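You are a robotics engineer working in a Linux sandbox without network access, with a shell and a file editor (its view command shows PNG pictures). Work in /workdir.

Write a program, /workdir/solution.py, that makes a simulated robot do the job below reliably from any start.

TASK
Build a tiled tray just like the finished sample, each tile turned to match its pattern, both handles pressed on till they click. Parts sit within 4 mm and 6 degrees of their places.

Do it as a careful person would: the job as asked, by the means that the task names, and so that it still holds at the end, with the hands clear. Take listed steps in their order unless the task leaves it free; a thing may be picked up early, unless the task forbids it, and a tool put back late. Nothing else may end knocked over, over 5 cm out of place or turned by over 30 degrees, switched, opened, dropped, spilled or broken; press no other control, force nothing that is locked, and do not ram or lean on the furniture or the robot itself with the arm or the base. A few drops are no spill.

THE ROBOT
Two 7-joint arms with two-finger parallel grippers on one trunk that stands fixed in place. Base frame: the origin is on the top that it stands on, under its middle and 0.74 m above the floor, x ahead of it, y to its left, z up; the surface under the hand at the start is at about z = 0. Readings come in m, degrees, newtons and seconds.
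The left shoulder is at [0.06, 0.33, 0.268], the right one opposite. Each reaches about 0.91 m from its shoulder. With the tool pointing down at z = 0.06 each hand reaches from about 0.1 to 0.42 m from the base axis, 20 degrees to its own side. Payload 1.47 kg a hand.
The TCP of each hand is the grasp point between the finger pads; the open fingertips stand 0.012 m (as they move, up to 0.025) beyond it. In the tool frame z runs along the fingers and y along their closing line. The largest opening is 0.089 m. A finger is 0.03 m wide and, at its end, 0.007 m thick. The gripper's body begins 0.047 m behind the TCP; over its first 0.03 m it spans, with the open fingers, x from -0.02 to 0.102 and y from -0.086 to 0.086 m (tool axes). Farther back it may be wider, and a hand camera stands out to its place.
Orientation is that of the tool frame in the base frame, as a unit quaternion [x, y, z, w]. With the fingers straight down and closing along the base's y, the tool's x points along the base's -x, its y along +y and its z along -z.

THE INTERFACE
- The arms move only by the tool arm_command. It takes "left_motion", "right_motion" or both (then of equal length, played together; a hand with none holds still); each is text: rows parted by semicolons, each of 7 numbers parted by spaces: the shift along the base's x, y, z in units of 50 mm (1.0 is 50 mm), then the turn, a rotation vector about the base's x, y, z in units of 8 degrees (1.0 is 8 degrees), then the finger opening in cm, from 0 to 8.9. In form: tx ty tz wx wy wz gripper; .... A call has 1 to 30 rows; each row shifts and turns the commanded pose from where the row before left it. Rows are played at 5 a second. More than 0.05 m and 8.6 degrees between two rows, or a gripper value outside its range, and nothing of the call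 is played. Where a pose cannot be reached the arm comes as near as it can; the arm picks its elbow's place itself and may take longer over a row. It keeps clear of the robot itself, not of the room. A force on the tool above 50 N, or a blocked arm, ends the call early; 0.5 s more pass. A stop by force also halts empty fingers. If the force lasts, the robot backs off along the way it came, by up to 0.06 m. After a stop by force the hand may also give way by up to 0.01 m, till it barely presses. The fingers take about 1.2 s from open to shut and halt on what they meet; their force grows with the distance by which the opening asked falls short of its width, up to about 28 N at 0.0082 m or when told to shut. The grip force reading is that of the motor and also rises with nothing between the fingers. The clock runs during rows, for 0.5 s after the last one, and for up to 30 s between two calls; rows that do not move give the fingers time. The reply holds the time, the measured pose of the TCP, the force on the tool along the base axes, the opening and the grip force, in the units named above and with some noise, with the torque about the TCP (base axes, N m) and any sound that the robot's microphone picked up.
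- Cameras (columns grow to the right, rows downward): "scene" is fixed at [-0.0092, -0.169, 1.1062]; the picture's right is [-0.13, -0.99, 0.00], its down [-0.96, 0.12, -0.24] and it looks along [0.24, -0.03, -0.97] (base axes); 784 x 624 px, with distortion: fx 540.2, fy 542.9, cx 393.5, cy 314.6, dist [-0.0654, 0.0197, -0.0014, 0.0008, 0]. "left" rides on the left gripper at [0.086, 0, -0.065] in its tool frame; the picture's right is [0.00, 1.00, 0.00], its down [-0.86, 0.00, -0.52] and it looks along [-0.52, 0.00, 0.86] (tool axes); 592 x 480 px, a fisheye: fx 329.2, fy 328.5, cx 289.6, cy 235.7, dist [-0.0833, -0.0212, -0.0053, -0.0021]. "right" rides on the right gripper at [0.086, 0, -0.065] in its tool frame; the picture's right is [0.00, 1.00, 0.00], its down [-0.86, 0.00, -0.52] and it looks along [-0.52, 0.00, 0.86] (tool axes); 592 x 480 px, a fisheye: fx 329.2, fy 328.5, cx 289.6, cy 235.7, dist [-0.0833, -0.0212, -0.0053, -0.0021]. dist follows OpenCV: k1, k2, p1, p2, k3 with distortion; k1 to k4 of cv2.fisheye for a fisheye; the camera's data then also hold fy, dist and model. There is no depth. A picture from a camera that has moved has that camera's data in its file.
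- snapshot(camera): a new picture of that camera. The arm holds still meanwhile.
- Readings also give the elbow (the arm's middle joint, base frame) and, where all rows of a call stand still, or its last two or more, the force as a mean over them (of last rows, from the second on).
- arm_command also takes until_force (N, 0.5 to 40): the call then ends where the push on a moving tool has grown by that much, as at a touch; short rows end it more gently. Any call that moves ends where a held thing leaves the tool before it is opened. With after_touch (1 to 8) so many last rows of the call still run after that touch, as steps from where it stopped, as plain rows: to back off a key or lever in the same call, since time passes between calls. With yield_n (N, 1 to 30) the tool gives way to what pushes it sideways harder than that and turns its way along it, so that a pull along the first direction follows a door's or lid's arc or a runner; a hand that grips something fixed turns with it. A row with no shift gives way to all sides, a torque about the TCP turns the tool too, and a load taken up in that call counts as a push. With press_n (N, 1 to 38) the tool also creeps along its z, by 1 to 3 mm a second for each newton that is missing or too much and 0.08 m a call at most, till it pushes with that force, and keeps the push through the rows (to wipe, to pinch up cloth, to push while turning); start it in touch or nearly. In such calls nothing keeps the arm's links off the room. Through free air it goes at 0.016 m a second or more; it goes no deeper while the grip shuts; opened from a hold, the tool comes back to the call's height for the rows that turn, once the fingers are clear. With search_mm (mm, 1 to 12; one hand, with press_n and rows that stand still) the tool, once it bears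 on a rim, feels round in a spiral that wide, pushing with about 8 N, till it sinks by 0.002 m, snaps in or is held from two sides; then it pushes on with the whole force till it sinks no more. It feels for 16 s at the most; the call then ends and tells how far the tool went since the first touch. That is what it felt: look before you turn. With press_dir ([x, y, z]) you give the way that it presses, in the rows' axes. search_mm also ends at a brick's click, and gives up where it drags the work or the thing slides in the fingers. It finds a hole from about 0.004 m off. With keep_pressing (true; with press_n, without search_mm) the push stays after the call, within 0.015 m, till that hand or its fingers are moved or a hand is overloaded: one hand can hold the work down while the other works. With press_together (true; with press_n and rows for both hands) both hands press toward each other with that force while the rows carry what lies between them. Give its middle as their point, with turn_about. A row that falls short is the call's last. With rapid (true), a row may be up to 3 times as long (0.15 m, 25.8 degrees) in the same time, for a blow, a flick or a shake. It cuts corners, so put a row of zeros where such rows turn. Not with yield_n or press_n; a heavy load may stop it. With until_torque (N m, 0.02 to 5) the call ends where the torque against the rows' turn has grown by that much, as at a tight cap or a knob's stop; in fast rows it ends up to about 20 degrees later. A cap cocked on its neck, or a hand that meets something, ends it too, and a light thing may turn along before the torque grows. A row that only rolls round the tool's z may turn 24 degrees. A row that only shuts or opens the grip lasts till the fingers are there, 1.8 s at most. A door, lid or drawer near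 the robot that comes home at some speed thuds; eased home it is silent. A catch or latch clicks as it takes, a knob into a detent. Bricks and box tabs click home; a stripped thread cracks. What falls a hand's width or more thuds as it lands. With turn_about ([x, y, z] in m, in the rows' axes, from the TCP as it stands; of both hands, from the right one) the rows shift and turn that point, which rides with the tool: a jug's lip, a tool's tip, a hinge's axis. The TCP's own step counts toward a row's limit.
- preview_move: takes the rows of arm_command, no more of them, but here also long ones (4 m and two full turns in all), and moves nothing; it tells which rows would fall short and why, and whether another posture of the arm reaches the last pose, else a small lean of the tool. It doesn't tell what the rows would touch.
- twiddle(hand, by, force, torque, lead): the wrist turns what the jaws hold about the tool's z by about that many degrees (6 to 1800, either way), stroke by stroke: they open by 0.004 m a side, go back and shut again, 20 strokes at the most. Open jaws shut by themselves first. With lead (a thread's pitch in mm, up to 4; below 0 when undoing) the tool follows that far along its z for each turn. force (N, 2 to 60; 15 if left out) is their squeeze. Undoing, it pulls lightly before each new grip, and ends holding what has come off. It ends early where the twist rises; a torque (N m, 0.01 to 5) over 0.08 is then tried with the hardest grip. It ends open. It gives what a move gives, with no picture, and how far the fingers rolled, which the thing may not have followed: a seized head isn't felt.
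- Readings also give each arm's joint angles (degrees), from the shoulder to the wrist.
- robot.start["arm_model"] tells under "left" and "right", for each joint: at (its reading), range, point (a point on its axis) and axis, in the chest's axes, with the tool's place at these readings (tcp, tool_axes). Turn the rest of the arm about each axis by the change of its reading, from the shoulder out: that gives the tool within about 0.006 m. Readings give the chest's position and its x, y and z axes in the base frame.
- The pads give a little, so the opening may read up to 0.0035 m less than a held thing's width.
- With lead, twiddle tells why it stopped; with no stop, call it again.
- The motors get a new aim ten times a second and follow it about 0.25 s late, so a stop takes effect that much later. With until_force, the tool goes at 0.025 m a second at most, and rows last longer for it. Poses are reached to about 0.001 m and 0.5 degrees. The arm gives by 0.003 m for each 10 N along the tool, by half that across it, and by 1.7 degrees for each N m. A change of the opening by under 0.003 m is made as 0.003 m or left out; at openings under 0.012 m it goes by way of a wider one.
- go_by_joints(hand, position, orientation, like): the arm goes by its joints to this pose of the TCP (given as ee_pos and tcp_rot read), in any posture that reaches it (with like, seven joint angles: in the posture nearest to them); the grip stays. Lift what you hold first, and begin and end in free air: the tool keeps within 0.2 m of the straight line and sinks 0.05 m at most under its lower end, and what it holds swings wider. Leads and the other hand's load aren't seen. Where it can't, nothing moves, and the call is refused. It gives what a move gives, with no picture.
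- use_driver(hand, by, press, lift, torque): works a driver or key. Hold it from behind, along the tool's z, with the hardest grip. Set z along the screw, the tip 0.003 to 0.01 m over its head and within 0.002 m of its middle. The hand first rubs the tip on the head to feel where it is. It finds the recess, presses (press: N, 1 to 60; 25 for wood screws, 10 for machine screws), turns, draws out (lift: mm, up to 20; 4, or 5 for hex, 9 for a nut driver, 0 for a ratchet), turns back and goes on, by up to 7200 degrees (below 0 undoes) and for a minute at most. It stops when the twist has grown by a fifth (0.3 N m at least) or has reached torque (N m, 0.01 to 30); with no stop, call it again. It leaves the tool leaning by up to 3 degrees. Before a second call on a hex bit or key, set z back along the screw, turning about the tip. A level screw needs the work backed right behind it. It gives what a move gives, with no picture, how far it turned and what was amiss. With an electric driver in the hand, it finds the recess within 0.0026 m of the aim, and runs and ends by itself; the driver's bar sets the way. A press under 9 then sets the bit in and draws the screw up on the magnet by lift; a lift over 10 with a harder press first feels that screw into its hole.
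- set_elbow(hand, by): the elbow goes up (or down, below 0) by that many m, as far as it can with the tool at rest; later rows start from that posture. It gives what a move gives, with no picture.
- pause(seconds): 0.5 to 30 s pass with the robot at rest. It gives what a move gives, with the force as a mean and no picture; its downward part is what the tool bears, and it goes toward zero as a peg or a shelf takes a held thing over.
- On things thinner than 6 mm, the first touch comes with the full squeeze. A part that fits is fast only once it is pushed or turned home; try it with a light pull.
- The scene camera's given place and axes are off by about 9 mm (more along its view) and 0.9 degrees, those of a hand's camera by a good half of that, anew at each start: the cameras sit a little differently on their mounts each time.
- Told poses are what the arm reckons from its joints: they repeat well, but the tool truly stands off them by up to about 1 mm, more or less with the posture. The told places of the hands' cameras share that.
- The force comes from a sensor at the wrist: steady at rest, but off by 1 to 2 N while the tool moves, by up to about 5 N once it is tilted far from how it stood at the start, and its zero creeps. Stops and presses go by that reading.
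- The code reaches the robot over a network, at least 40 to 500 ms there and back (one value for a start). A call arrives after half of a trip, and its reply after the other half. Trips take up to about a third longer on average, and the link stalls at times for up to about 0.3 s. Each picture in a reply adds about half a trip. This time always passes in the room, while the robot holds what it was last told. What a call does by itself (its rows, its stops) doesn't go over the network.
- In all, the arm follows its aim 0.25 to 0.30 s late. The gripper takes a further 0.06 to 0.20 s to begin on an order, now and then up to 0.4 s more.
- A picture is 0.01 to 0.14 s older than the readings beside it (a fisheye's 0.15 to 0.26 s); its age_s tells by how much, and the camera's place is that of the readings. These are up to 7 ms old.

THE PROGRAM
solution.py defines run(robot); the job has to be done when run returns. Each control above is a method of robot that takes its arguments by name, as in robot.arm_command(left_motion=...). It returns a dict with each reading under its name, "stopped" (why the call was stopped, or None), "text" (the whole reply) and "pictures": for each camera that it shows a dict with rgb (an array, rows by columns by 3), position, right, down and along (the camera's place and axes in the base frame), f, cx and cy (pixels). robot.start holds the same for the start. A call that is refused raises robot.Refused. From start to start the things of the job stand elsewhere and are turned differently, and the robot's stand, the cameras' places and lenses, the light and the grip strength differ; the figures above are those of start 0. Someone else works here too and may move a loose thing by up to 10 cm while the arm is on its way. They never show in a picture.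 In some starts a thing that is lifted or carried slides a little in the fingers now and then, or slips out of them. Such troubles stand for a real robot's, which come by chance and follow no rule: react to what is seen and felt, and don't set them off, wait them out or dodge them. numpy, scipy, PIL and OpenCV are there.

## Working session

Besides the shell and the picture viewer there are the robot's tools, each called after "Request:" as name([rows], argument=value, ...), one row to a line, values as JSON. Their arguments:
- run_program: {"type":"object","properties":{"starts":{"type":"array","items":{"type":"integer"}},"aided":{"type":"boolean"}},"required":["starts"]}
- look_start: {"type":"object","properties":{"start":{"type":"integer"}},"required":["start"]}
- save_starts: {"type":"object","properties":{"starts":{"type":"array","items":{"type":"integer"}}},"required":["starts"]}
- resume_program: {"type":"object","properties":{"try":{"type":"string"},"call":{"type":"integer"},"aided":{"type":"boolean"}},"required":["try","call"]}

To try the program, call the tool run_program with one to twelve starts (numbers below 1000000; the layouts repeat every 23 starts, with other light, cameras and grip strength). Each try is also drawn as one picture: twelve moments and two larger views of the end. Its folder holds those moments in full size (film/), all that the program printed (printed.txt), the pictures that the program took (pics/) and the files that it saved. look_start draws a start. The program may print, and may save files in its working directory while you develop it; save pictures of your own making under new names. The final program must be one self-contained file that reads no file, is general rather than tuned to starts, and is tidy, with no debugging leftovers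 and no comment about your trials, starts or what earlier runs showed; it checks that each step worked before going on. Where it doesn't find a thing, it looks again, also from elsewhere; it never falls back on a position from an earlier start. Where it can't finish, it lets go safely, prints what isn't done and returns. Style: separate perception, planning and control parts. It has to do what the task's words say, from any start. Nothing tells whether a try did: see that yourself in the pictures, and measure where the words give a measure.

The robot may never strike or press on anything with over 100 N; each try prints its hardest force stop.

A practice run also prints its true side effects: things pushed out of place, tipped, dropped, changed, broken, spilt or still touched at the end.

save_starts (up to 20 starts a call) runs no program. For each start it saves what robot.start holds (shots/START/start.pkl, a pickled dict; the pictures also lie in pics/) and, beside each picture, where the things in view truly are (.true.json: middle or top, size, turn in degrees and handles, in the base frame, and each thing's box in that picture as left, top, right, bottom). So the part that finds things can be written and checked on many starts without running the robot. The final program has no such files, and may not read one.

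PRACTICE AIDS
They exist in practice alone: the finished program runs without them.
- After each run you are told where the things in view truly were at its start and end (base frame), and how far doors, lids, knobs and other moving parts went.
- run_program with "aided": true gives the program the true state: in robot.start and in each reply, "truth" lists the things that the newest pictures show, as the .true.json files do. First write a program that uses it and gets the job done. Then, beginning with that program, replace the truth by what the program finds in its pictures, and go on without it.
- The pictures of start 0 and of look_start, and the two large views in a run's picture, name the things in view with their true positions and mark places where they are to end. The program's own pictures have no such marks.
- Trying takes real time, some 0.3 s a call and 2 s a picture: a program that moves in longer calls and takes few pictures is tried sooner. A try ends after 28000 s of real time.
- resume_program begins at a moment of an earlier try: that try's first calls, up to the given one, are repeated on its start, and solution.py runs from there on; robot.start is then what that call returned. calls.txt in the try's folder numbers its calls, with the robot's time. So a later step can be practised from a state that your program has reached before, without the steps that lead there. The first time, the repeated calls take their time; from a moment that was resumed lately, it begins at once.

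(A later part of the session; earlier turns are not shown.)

View /workdir/view/a.jpg

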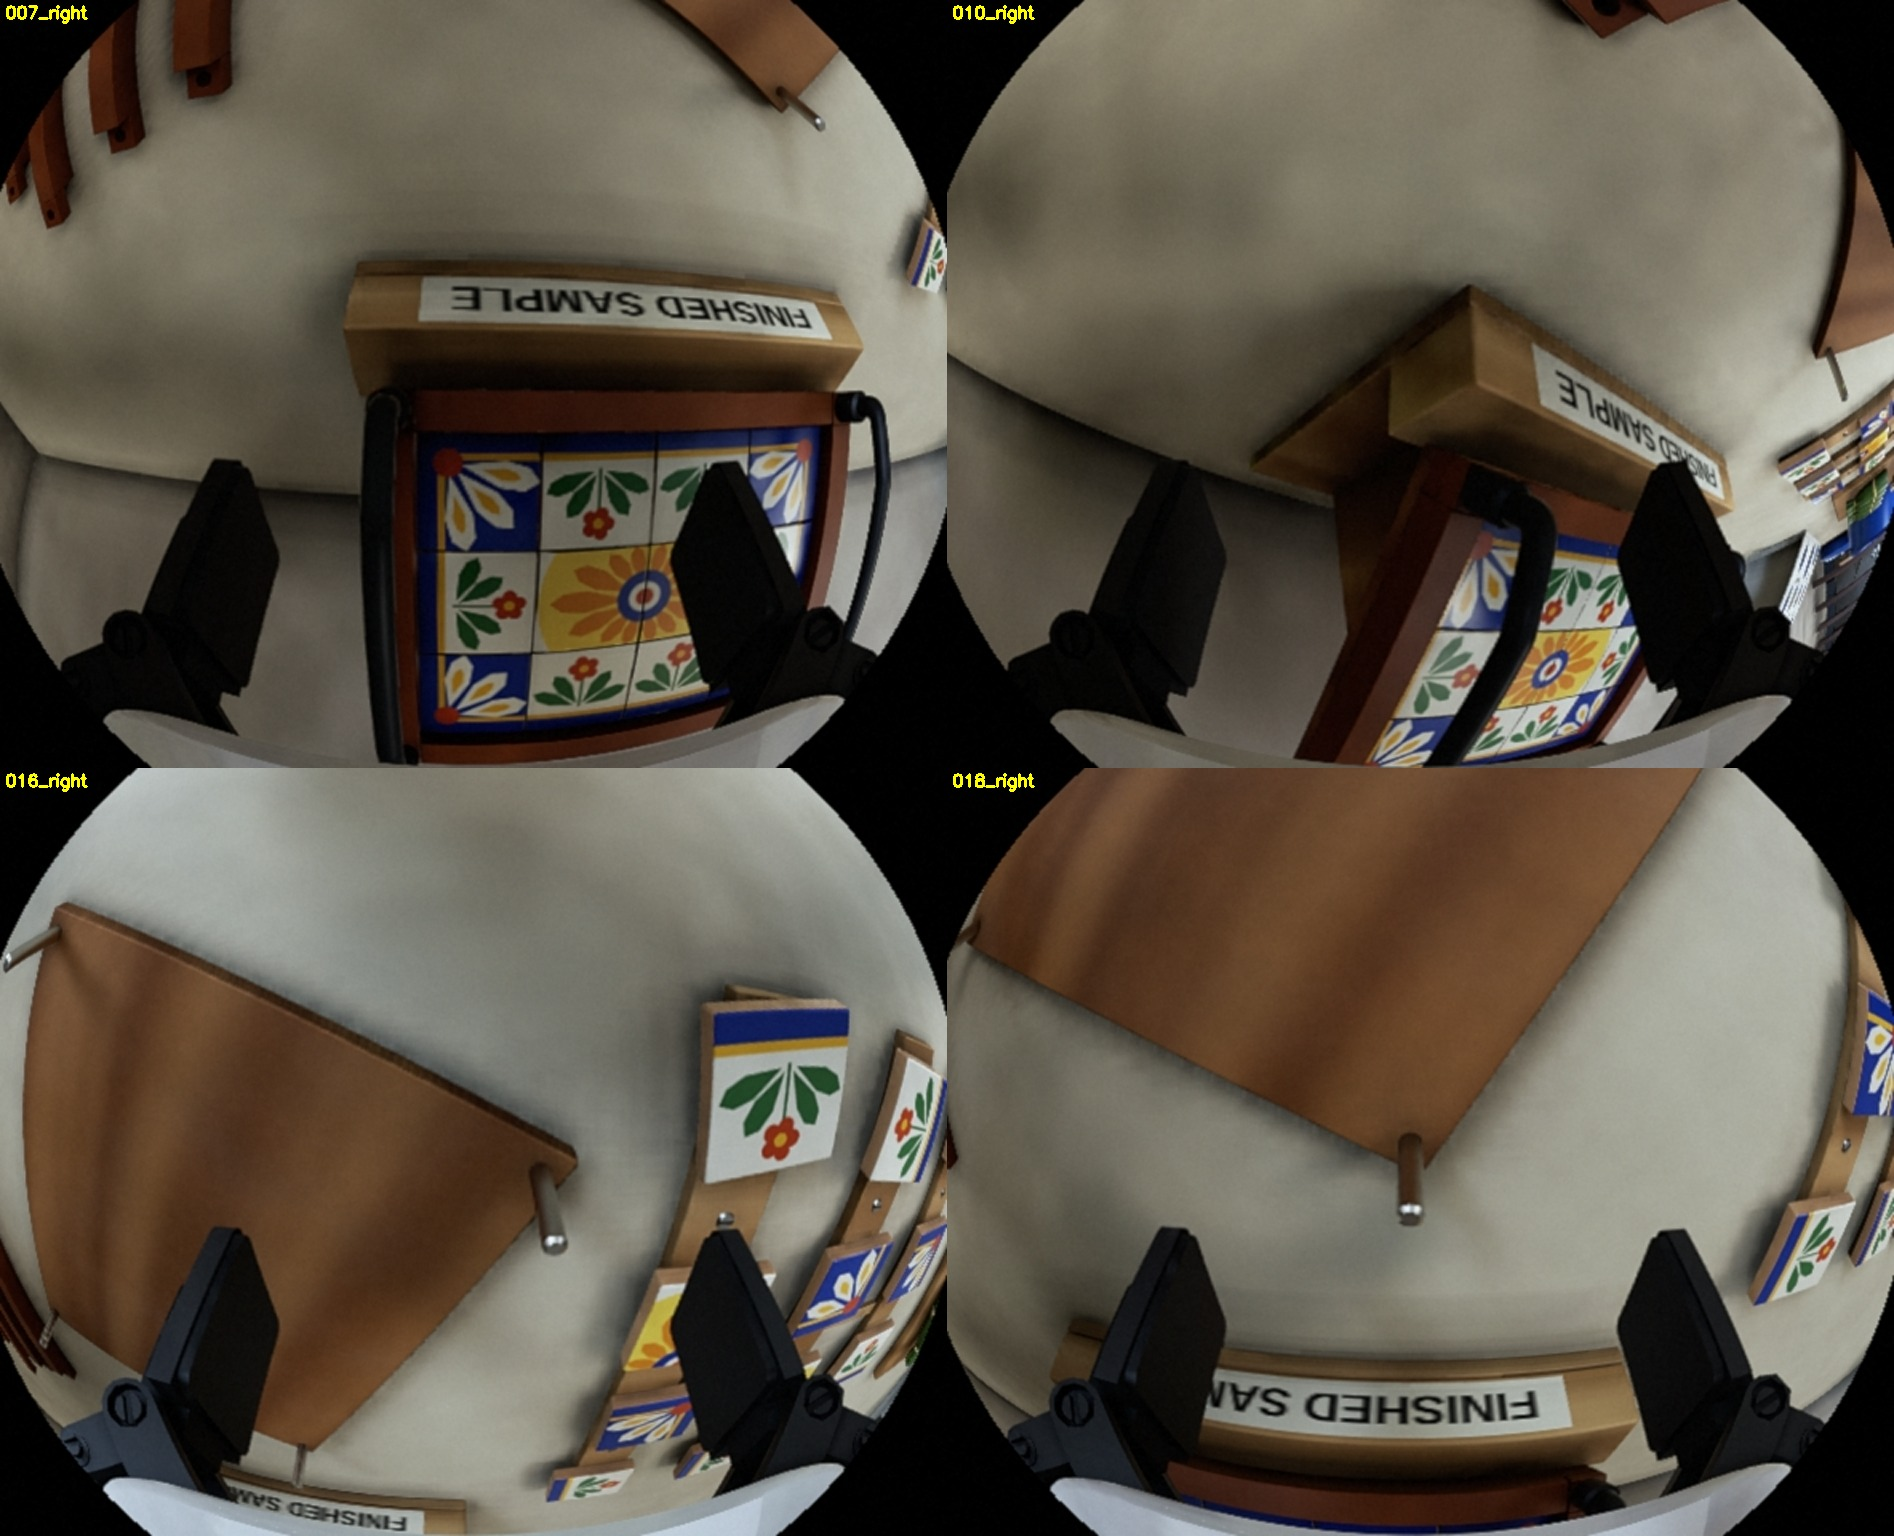

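View /workdir/view/b.jpg

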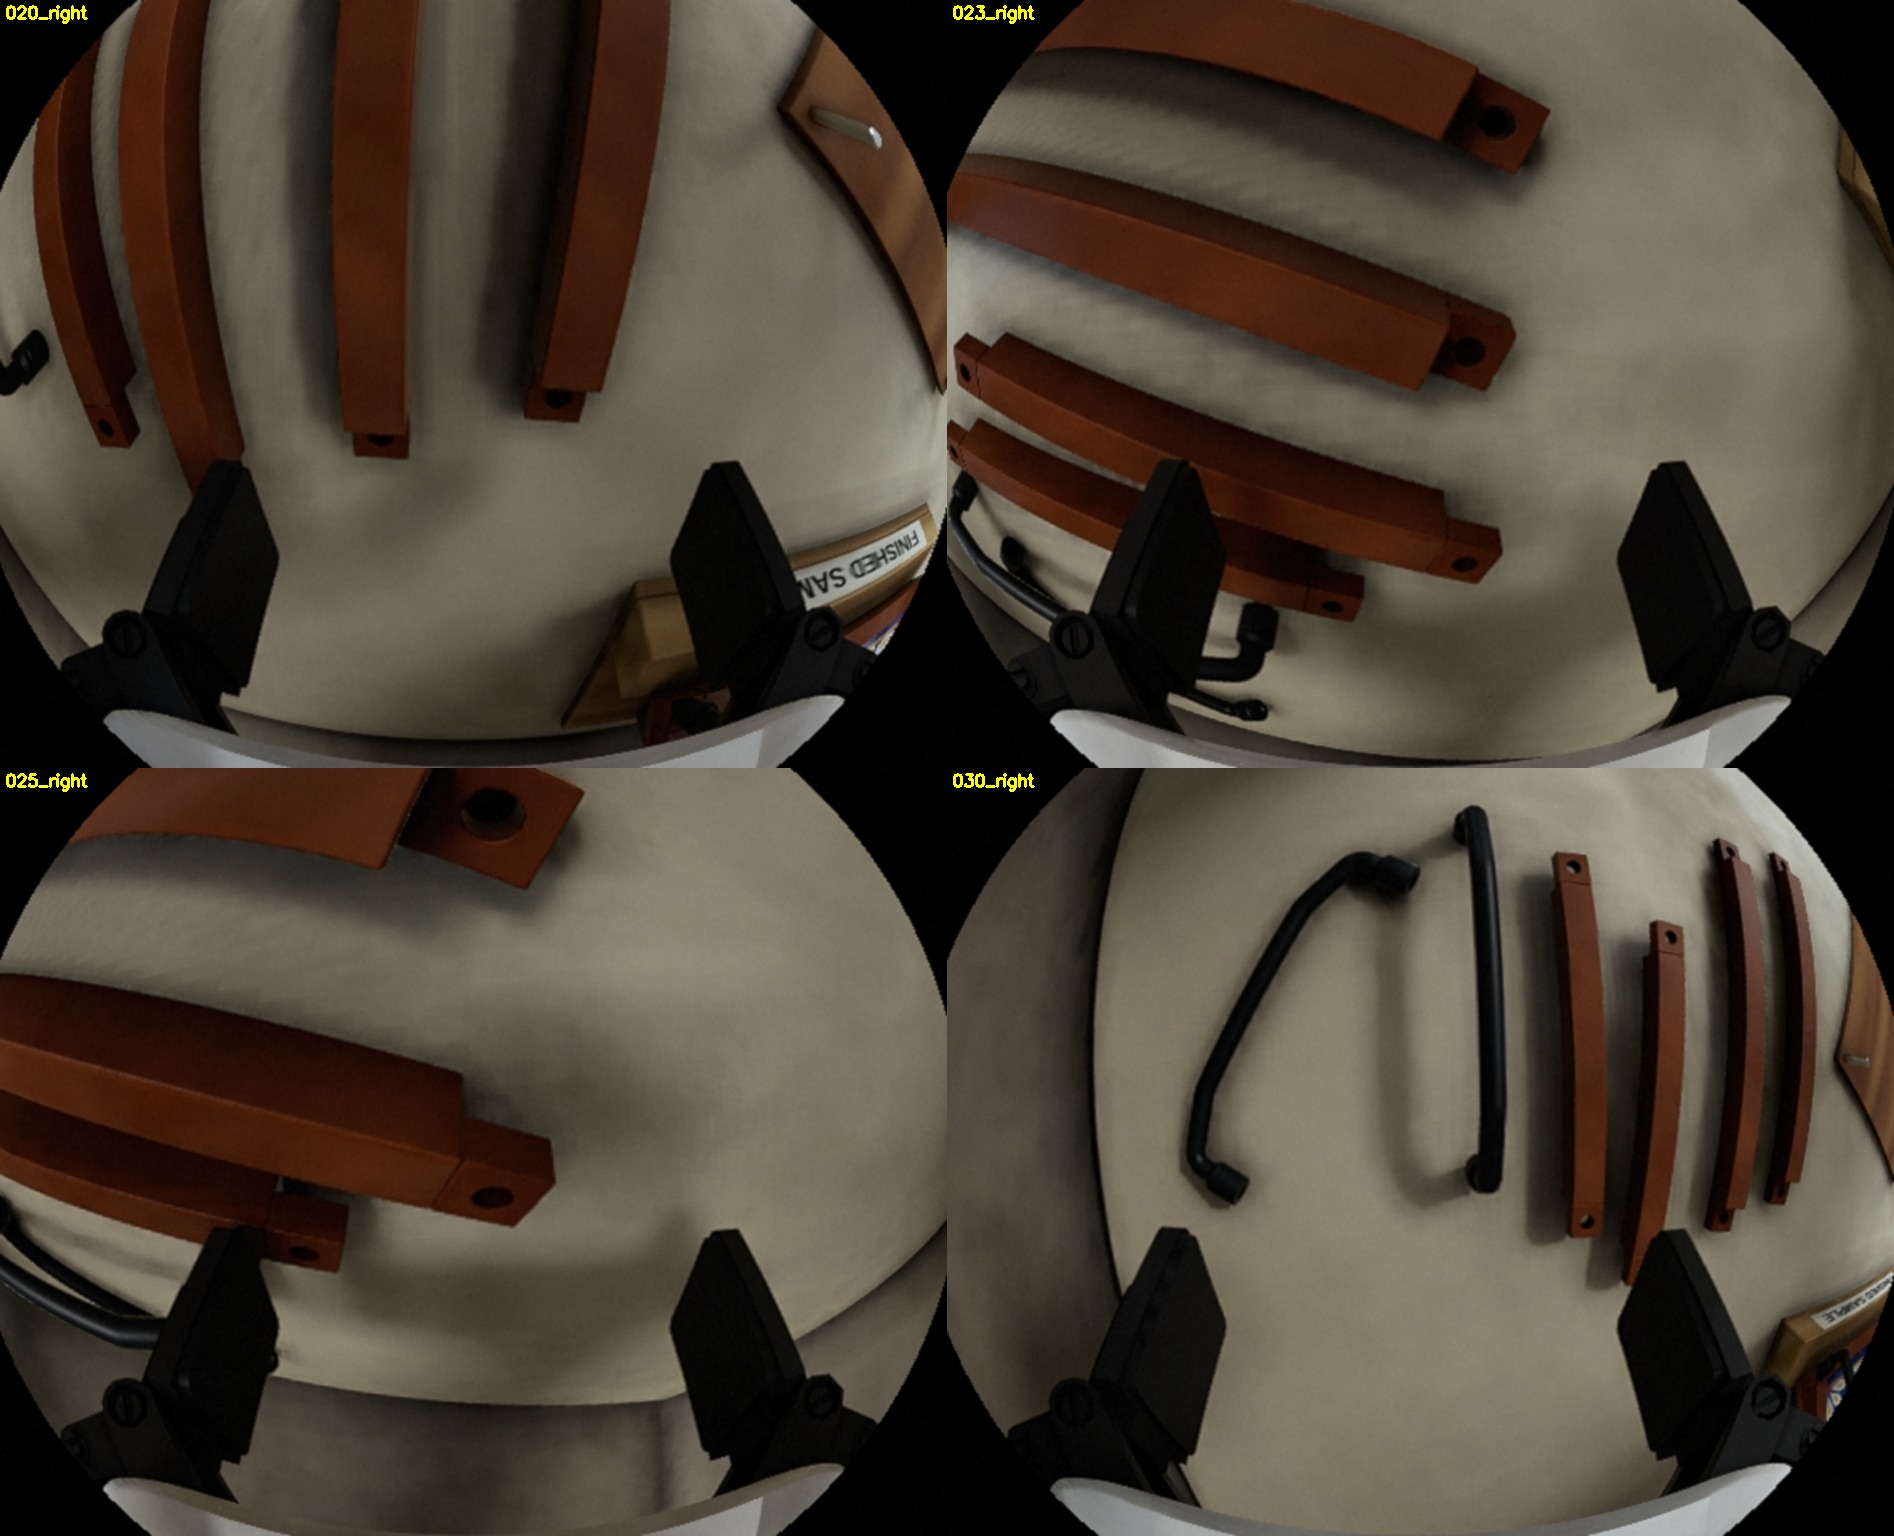

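View /workdir/view/c.jpg

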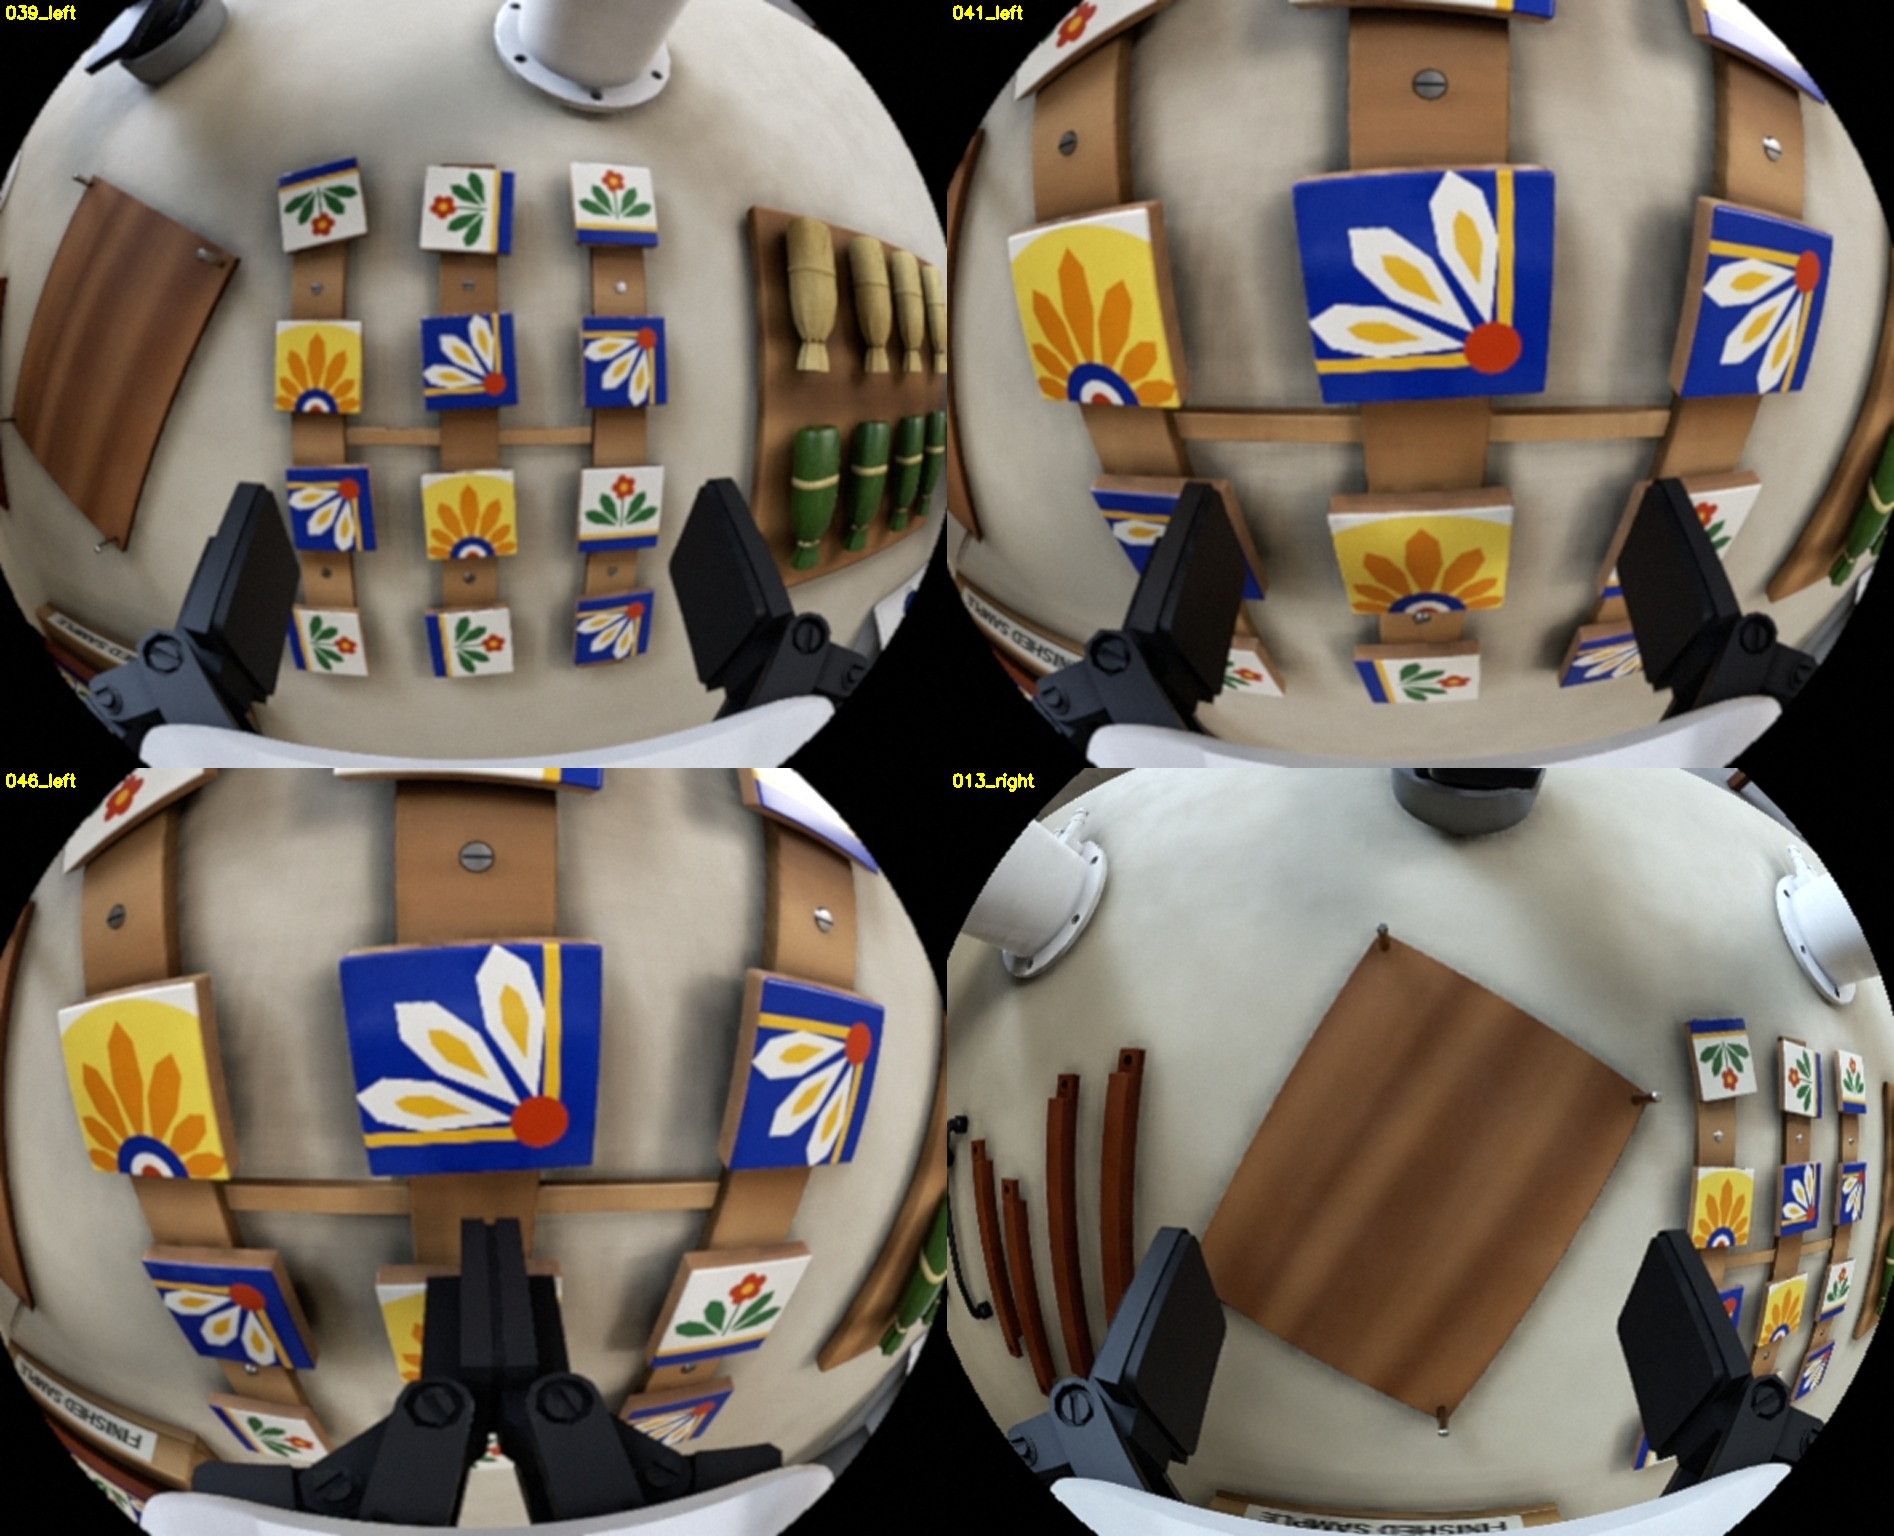

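```bash
cd /workdir; cat > cam0.py <<'E'
import numpy as np, cv2, json, pickle
def load(path):
    d=json.load(open(path+'.json')); d['rgb']=cv2.imread(path+'.png')[:,:,::-1].copy(); return d
def proj(c,P):
    R=np.array([c['right'],c['down'],c['along']]); X=(np.asarray(P)-c['position'])@R.T
    k=c.get('dist',[0]*5)
    if c.get('model')=='fisheye':
        r=np.hypot(X[...,0],X[...,1])+1e-12; t=np.arctan2(r,X[...,2]); t=np.minimum(t,1.3); s=t*(1+k[0]*t**2+k[1]*t**4+k[2]*t**6+k[3]*t**8)/r
        return np.stack([c['cx']+c['f']*X[...,0]*s,c['cy']+c['fy']*X[...,1]*s],-1)
    z=np.maximum(X[...,2],1e-3); x=X[...,0]/z;y=X[...,1]/z;r2=x*x+y*y; s=1+k[0]*r2+k[1]*r2*r2
    return np.stack([c['cx']+c['f']*(x*s+2*k[2]*x*y+k[3]*(r2+2*x*x)),c['cy']+c.get('fy',c['f'])*(y*s+k[2]*(r2+2*y*y)+2*k[3]*x*y)],-1)
def ray(c,uv):
    K=np.array([[c['f'],0,c['cx']],[0,c.get('fy',c['f']),c['cy']],[0,0,1]]); uv=np.array(uv,float).reshape(-1,1,2)
    n=(cv2.fisheye.undistortPoints(uv,K,np.array(c['dist'])) if c.get('model')=='fisheye' else cv2.undistortPoints(uv,K,np.array(c.get('dist',[0.]*5)))).reshape(-1,2)
    return np.c_[n,np.ones(len(n))]@np.array([c['right'],c['down'],c['along']])
def hit(c,uv,z):
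    d=ray(c,uv); return np.array(c['position'])+d*((z-c['position'][2])/d[:,2:3])
def ortho(c,x0,x1,y0,y1,z,res):
    xs=np.arange(x1,x0,-res); ys=np.arange(y1,y0,-res)
    P=np.stack(np.broadcast_arrays(xs[:,None],ys[None],z),-1); uv=proj(c,P).astype('f4')
    return cv2.remap(c['rgb'],uv[...,0],uv[...,1],cv2.INTER_CUBIC)
E
cat > t1.py <<'E'
from cam0 import *
ims=[]
for s,ry in [(0,-.05),(5,.05),(6,-.05),(15,.25),(17,.05),(18,-.05),(19,.25),(13,.05),(22,-.05)]:
    c=load(f'shots/{s}/pics/000_scene')
    im=ortho(c,-.15,.85,ry-1.0,ry+.4,0,.002)[:,:,::-1].copy()
    for x in np.arange(-.1,.85,.1): cv2.line(im,(0,int((.85-x)/.002)),(700,int((.85-x)/.002)),(255,255,0),1); cv2.putText(im,'%.1f'%x,(0,int((.85-x)/.002)),0,.4,(0,0,255))
    for y in np.arange(-1,.41,.1): cv2.line(im,(int((.4-y)/.002),0),(int((.4-y)/.002),500),(255,255,0),1); cv2.putText(im,'%.1f'%y,(int((.4-y)/.002),10),0,.4,(0,0,255))
    ims.append(im[:500,:700])
cv2.imwrite('view/a.jpg',np.vstack([np.hstack(ims[i:i+3]) for i in (0,3,6)]))
E
python3 t1.py
```

```text
(no output)
```

View /workdir/view/a.jpg

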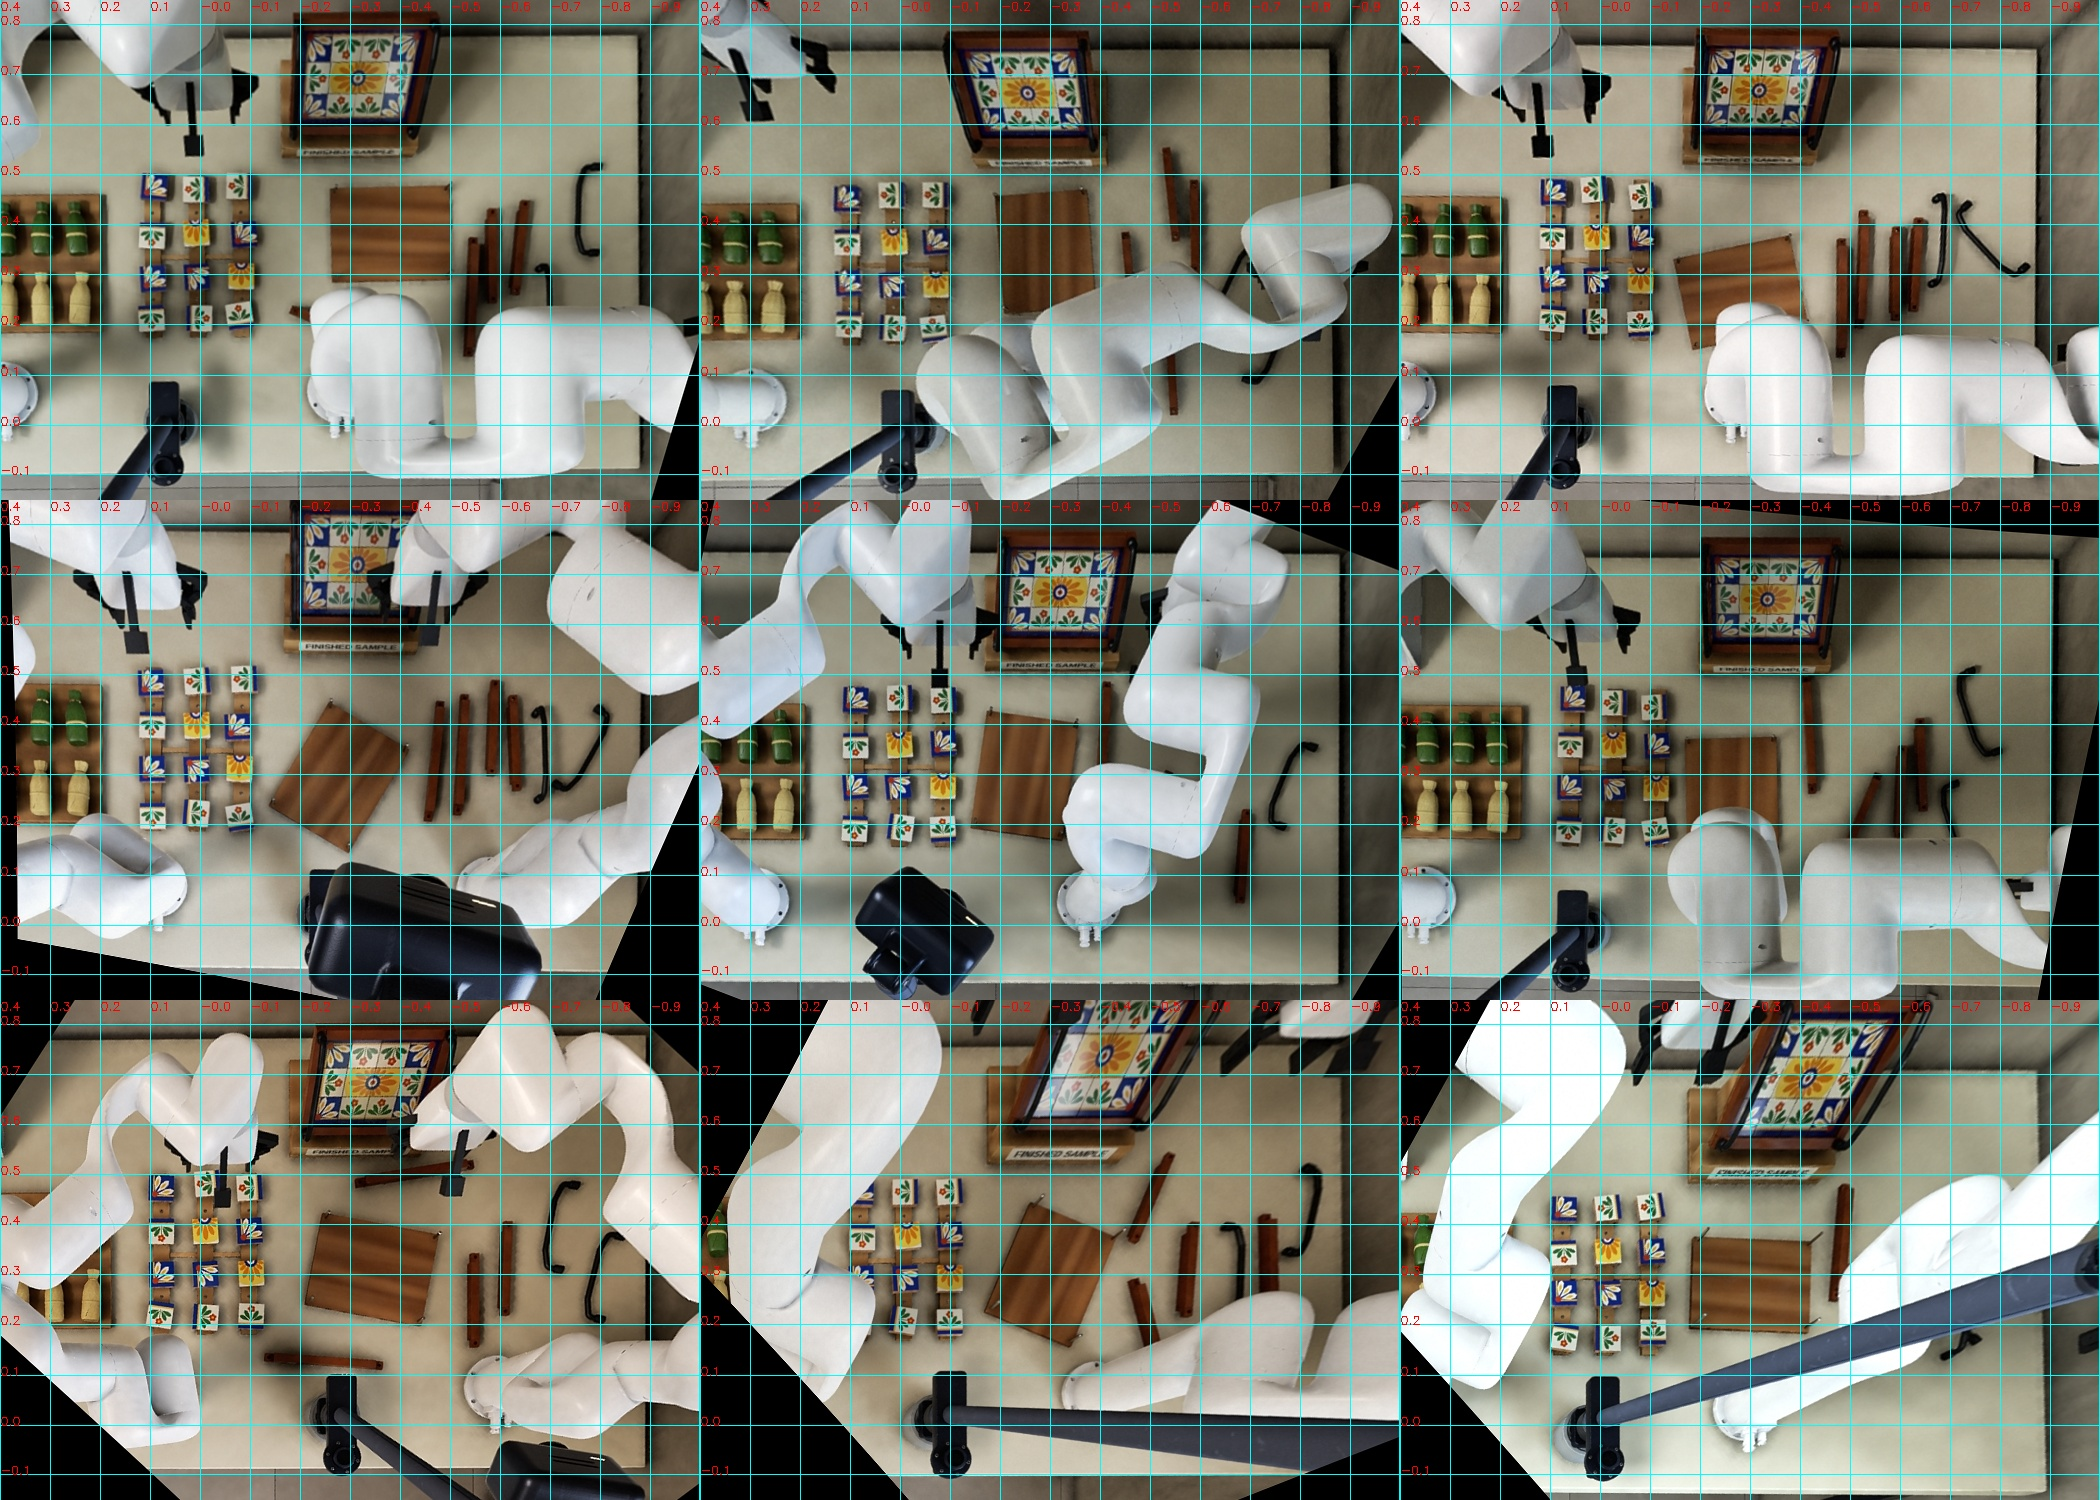

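```bash
cd /workdir; cat > xlib.py <<'E'
import numpy as np, time, pickle
from scipy.spatial.transform import Rotation as Rot
np.set_printoptions(precision=4,suppress=True,linewidth=160)
DOWN=Rot.from_quat([0,1,0,0])
def ori(yaw,pitch=0,roll=0):
    return Rot.from_euler('z',yaw,degrees=True)*Rot.from_euler('y',pitch,degrees=True)*Rot.from_euler('x',roll,degrees=True)*DOWN
class X:
    def __init__(s,robot):
        s.r=robot; s.st=dict(robot.start); s.cmd={}; s.g={'left':8.9,'right':8.9}; s.log=[]
        for h in ('left','right'): s.sync(h)
    def sync(s,h): s.cmd[h]=(np.array(s.st[h+'_ee_pos']),Rot.from_quat(s.st[h+'_tcp_rot']))
    def note(s,h,tag,t):
        st=s.st; p,R=s.cmd[h]
        s.log.append((tag,h,p,R.as_quat(),{k:v for k,v in st.items() if k not in('pictures',)}))
        print(tag,h,'%.1fs'%(time.time()-t),'t',st.get('t'),'p',st[h+'_ee_pos'],'e',(np.array(st[h+'_ee_pos'])-p)*1000,(Rot.from_quat(st[h+'_tcp_rot'])*R.inv()).as_rotvec(degrees=True).round(1),'q',st[h+'_joint angles'],'F',st[h+'_contact_force'],'w',st[h+'_gripper_width'],st[h+'_gripper_force'],st['stopped'] or '')
        extra={k:v for k,v in st.items() if not k.startswith(('left','right','chest')) and k not in('t','text','stopped','pictures','truth')}
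        if extra: print('    ',extra)
    def move(s,h,p=None,R=None,g=None,step=0.04,hold=0,**kw):
        p0,R0=s.cmd[h]
        p=p0 if p is None else np.array(p,float); R=R0 if R is None else R
        if g is not None: s.g[h]=g
        d=p-p0; w=(R*R0.inv()).as_rotvec(degrees=True)
        n=min(30-hold,int(max(np.linalg.norm(d)/step,np.linalg.norm(w)/8))+1)
        row=' '.join('%.5f'%v for v in [*(d/n/0.05),*(w/n/8),s.g[h]])
        t=time.time()
        s.st=s.r.arm_command(**{h+'_motion':';'.join([row]*n+['0 0 0 0 0 0 %.3f'%s.g[h]]*hold)},**kw)
        s.cmd[h]=(p,R)
        s.note(h,'move',t)
        if s.st['stopped']: s.sync(h)
    def joints(s,h,p,R,like=None):
        t=time.time()
        try:
            kw={} if like is None else {'like':list(like)}
            s.st=s.r.go_by_joints(hand=h,position=list(p),orientation=list(map(float,R.as_quat())),**kw)
        except s.r.Refused as e: print('REFUSED',e); return False
        s.cmd[h]=(np.array(p,float),R); s.note(h,'joints',t)
        if s.st['stopped']: s.sync(h)
        return True
    def snap(s,h):
        r=s.r.snapshot(camera=h); s.log.append(('snap',h,r['pictures'][h],r.get('truth'))); return r
    def save(s): pickle.dump(s.log,open('log.pkl','wb'))
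E
cat xlib.py > solution.py; cat >> solution.py <<'E'
def run(robot):
    x=X(robot); h='right'
    x.move('left',[0.3,0.4,0.3],ori(50))
    # IK behaviour
    x.move(h,[0.35,-0.55,0.25],ori(60))
    x.move(h,[0.35,-0.3,0.25],ori(90))
    x.move(h,[0.33,-0.05,0.2],ori(135))
    x.move(h,hold=10)
    # calibration
    c=np.array([0.33,-0.05,0.0])
    def view(c,yaw,tilt,dist):
        R=ori(yaw,31-tilt); M=R.as_matrix(); a=M@[-.52,0,.854]
        x.move(h,np.array(c)-a*dist-M@[.086,0,-.065],R,hold=1); x.snap(h)
    for yaw,tilt,dist in [(135,0,.26),(90,31,.22),(90,31,.16),(135,31,.16),(180,31,.16),(225,31,.16),(270,31,.16),(315,31,.16),(340,31,.16),(315,0,.26),(270,0,.2),(225,45,.22),(180,15,.3),(90,0,.2)]:
        view(c,yaw,tilt,dist)
    # each tile kind from straight above
    for p in [(0.285,-0.052),(0.37,-0.052),(0.366,0.034)]:
        view([*p,0.017],90,10,.135)
    x.move(h,[0.37,-0.43,0.2],ori(90))
    view([0.37,-0.43,0],90,0,.28); view([0.37,-0.43,0],90,31,.2)
    view([0.286,-0.326,0.02],90,31,.14); view([0.286,-0.326,0.02],90,50,.14);view([0.286,-0.326,0.02],150,50,.14)
    x.move(h,[0.35,-0.6,0.2],ori(150))
    view([0.38,-0.62,0.01],180,20,.16); view([0.38,-0.62,0.01],120,31,.15); view([0.38,-0.62,0.01],90,55,.16)
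    view([0.42,-0.81,0.0],90,10,.22); view([0.42,-0.81,0.0],90,31,.15); view([0.42,-0.81,0.0],140,40,.18); view([0.42,-0.81,0.0],60,50,.2)
    view([0.23,-0.73,0.02],90,31,.2); view([0.23,-0.73,0.02],90,60,.2); view([0.23,-0.73,0.02],30,45,.2)
    x.move(h,[0.45,-0.7,0.15],ori(90))
    # touches
    for g in (8.9,5,1.6,0):
        x.move(h,[0.5,-0.66,0.04],ori(90),g,hold=6)
        x.move(h,[0.5,-0.66,0.0],step=0.002,until_force=3); x.move(h,hold=3)
    x.move(h,[0.5,-0.66,0.1])
    for p in [(0.37,-0.43),(0.37,-0.052)]:
        x.move(h,[*p,0.1]); x.move(h,[*p,0.05]); x.move(h,[*p,0.01],step=0.002,until_force=3); x.move(h,hold=3); x.move(h,[*p,0.1])
    x.move(h,[0.37,-0.1,0.15],ori(90),8.9)
    x.joints(h,[0.37,-0.1,0.15],ori(90),[36,0,0,110,0,70,125])
    x.joints(h,[0.37,-0.12,0.15],ori(90))
    x.joints(h,[0.37,-0.12,0.15],ori(0),[36,0,0,110,0,70,-145])
    x.joints(h,[0.3,-0.6,0.15],ori(0),[-48,0,0,110,0,70,130])
    x.save()
E
```

```text
(no output)
```

Request:
run_program(starts=[0])

```text
start 0: the program ran to its end; ended at 169 s after 100 calls; force stops 0; side effects: none; picture: runs/004_start0/film.png
truly, at the start (base frame, m): tray bottom middle [0.368, -0.434, 0.02], turned 91.0 degrees; corner tile middle [0.285, -0.052, 0.013], turned -87.0 degrees; border tile middle [0.203, -0.056, 0.013], turned -1.0 degrees; border tile middle [0.455, -0.052, 0.013], turned -180.0 degrees; corner tile middle [0.461, 0.029, 0.013], turned -5.0 degrees; border tile middle [0.366, 0.034, 0.013], turned -93.0 degrees; flower tile middle [0.285, -0.139, 0.013], turned 0.0 degrees; flower tile middle [0.37, -0.052, 0.013], turned 3.0 degrees; border tile middle [0.205, 0.037, 0.013], turned -88.0 degrees; corner tile middle [0.282, 0.034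, 0.013], turned 3.0 degrees; border tile middle [0.208, -0.135, 0.013], turned 99.0 degrees; border tile middle [0.461, -0.137, 0.013], turned 179.0 degrees; corner tile middle [0.367, -0.145, 0.013], turned 3.0 degrees; long rail middle [0.174, -0.343, 0.01], turned -114.0 degrees; short rail middle [0.32, -0.63, 0.01], turned 0.0 degrees; long rail middle [0.242, -0.591, 0.01], turned -3.0 degrees
truly, at the end (base frame, m): tray bottom middle [0.368, -0.434, 0.02], turned 91.0 degrees; corner tile middle [0.285, -0.052, 0.013], turned -87.0 degrees; border tile middle [0.203, -0.056, 0.013], turned -1.0 degrees; border tile middle [0.455, -0.052, 0.013], turned -180.0 degrees; corner tile middle [0.461, 0.029, 0.013], turned -5.0 degrees; border tile middle [0.366, 0.034, 0.013], turned -93.0 degrees; flower tile middle [0.285, -0.139, 0.013], turned 0.0 degrees; flower tile middle [0.37, -0.052, 0.013], turned 3.0 degrees; border tile middle [0.205, 0.037, 0.013], turned -88.0 degrees; corner tile middle [0.282, 0.034, 0.013], turned 3.0 degrees; border tile middle [0.208, -0.135, 0.013], turned 99.0 degrees; border tile middle [0.461, -0.137, 0.013], turned 179.0 degrees; corner tile middle [0.367, -0.145, 0.013], turned 3.0 degrees; long rail middle [0.174, -0.343, 0.01], turned -114.0 degrees; short rail middle [0.32, -0.63, 0.01], turned 0.0 degrees; long rail middle [0.242, -0.591, 0.01], turned -3.0 degrees
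-0.0518, 0.0496] e [ 0.   0.2 -0.4] [0. 0. 0.] q [-59.9, -43.4, 101.4, 135.2, 58.3, 52.4, 91.1] F [0.0, -0.1, 0.1] w 0.0 22.2 
     {'hardest press of base, trunk or arm so far': '45 N', 'stops so far': 1}
move right 1.5s t 149.4 p [0.37, -0.0516, 0.041] e [ 0.   0.4 31. ] [0. 0. 0.] q [-61.2, -43.9, 103.3, 135.1, 59.6, 51.5, 90.4] F [-0.6, -0.5, -0.2] w 0.0 22.6 stopped in row 7 (right hand): the force on the tool changed by as much as was asked; the commanded pose now lies on the row's line, as far along as the tool got
     {'hardest press of base, trunk or arm so far': '45 N', 'stops so far': 1, 'stopped in row 7 (right hand)': "the force on the tool changed by as much as was asked; the commanded pose now lies on the row's line, as far along as the tool got"}
move right 1.5s t 150.9 p [0.3699, -0.0516, 0.041] e [-0.1  0.   0. ] [0. 0. 0.] q [-61.2, -43.8, 103.3, 135.2, 59.6, 51.5, 90.4] F [-0.8, -0.3, -0.1] w 0.0 22.4 
     {'hardest press of base, trunk or arm so far': '45 N', 'stops so far': 1}
move right 0.8s t 152.1 p [0.3697, -0.052, 0.1003] e [-0.3  0.   0.3] [ 0.1 -0.1  0.1] q [-52.6, -41.5, 90.5, 134.5, 51.4, 58.1, 94.7] F [-0.1, -0.1, -0.3] w 0.0 22.6 
     {'hardest press of base, trunk or arm so far': '45 N', 'stops so far': 1}
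move right 0.8s t 153.3 p [0.3699, -0.1006, 0.15] e [-0.1 -0.6  0. ] [ 0.2 -0.2 -0.2] q [-43.7, -41.3, 73.9, 138.3, 45.2, 63.8, 91.6] F [0.0, -0.6, 0.5] w 0.06 0.0 
     {'hardest press of base, trunk or arm so far': '45 N', 'stops so far': 1}
joints right 1.4s t 155.7 p [0.3699, -0.0996, 0.1496] e [-0.1  0.4 -0.4] [ 0.   0.2 -0.2] q [28.0, -9.7, 8.4, 141.2, 2.0, 48.5, 125.2] F [-0.6, -0.6, 0.1] w 0.0888 0.0 
     {'hardest press of base, trunk or arm so far': '45 N', 'stops so far': 1}
joints right 0.6s t 156.7 p [0.3703, -0.1202, 0.1499] e [ 0.3 -0.2 -0.1] [ 0.1  0.1 -0.2] q [26.8, -12.1, 7.1, 143.5, 2.1, 48.5, 122.5] F [-0.6, -0.5, -0.2] w 0.0888 0.0 
     {'hardest press of base, trunk or arm so far': '45 N', 'stops so far': 1}
joints right 3.4s t 162.8 p [0.3697, -0.12, 0.15] e [-0.3  0.   0. ] [0.1 0.  0.1] q [50.9, -12.6, -16.6, 143.5, -4.6, 48.6, -142.4] F [-0.4, -0.2, -0.2] w 0.0888 0.1 
     {'hardest press of base, trunk or arm so far': '45 N', 'stops so far': 1}
joints right 3.9s t 168.9 p [0.2998, -0.6, 0.1496] e [-0.2  0.  -0.4] [-0.2 -0.2  0.2] q [-62.7, -15.3, 14.2, 146.2, 5.0, 48.5, 127.5] F [-0.5, 0.0, -0.3] w 0.0888 0.0 
     {'hardest press of base, trunk or arm so far': '45 N', 'stops so far': 1}
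```

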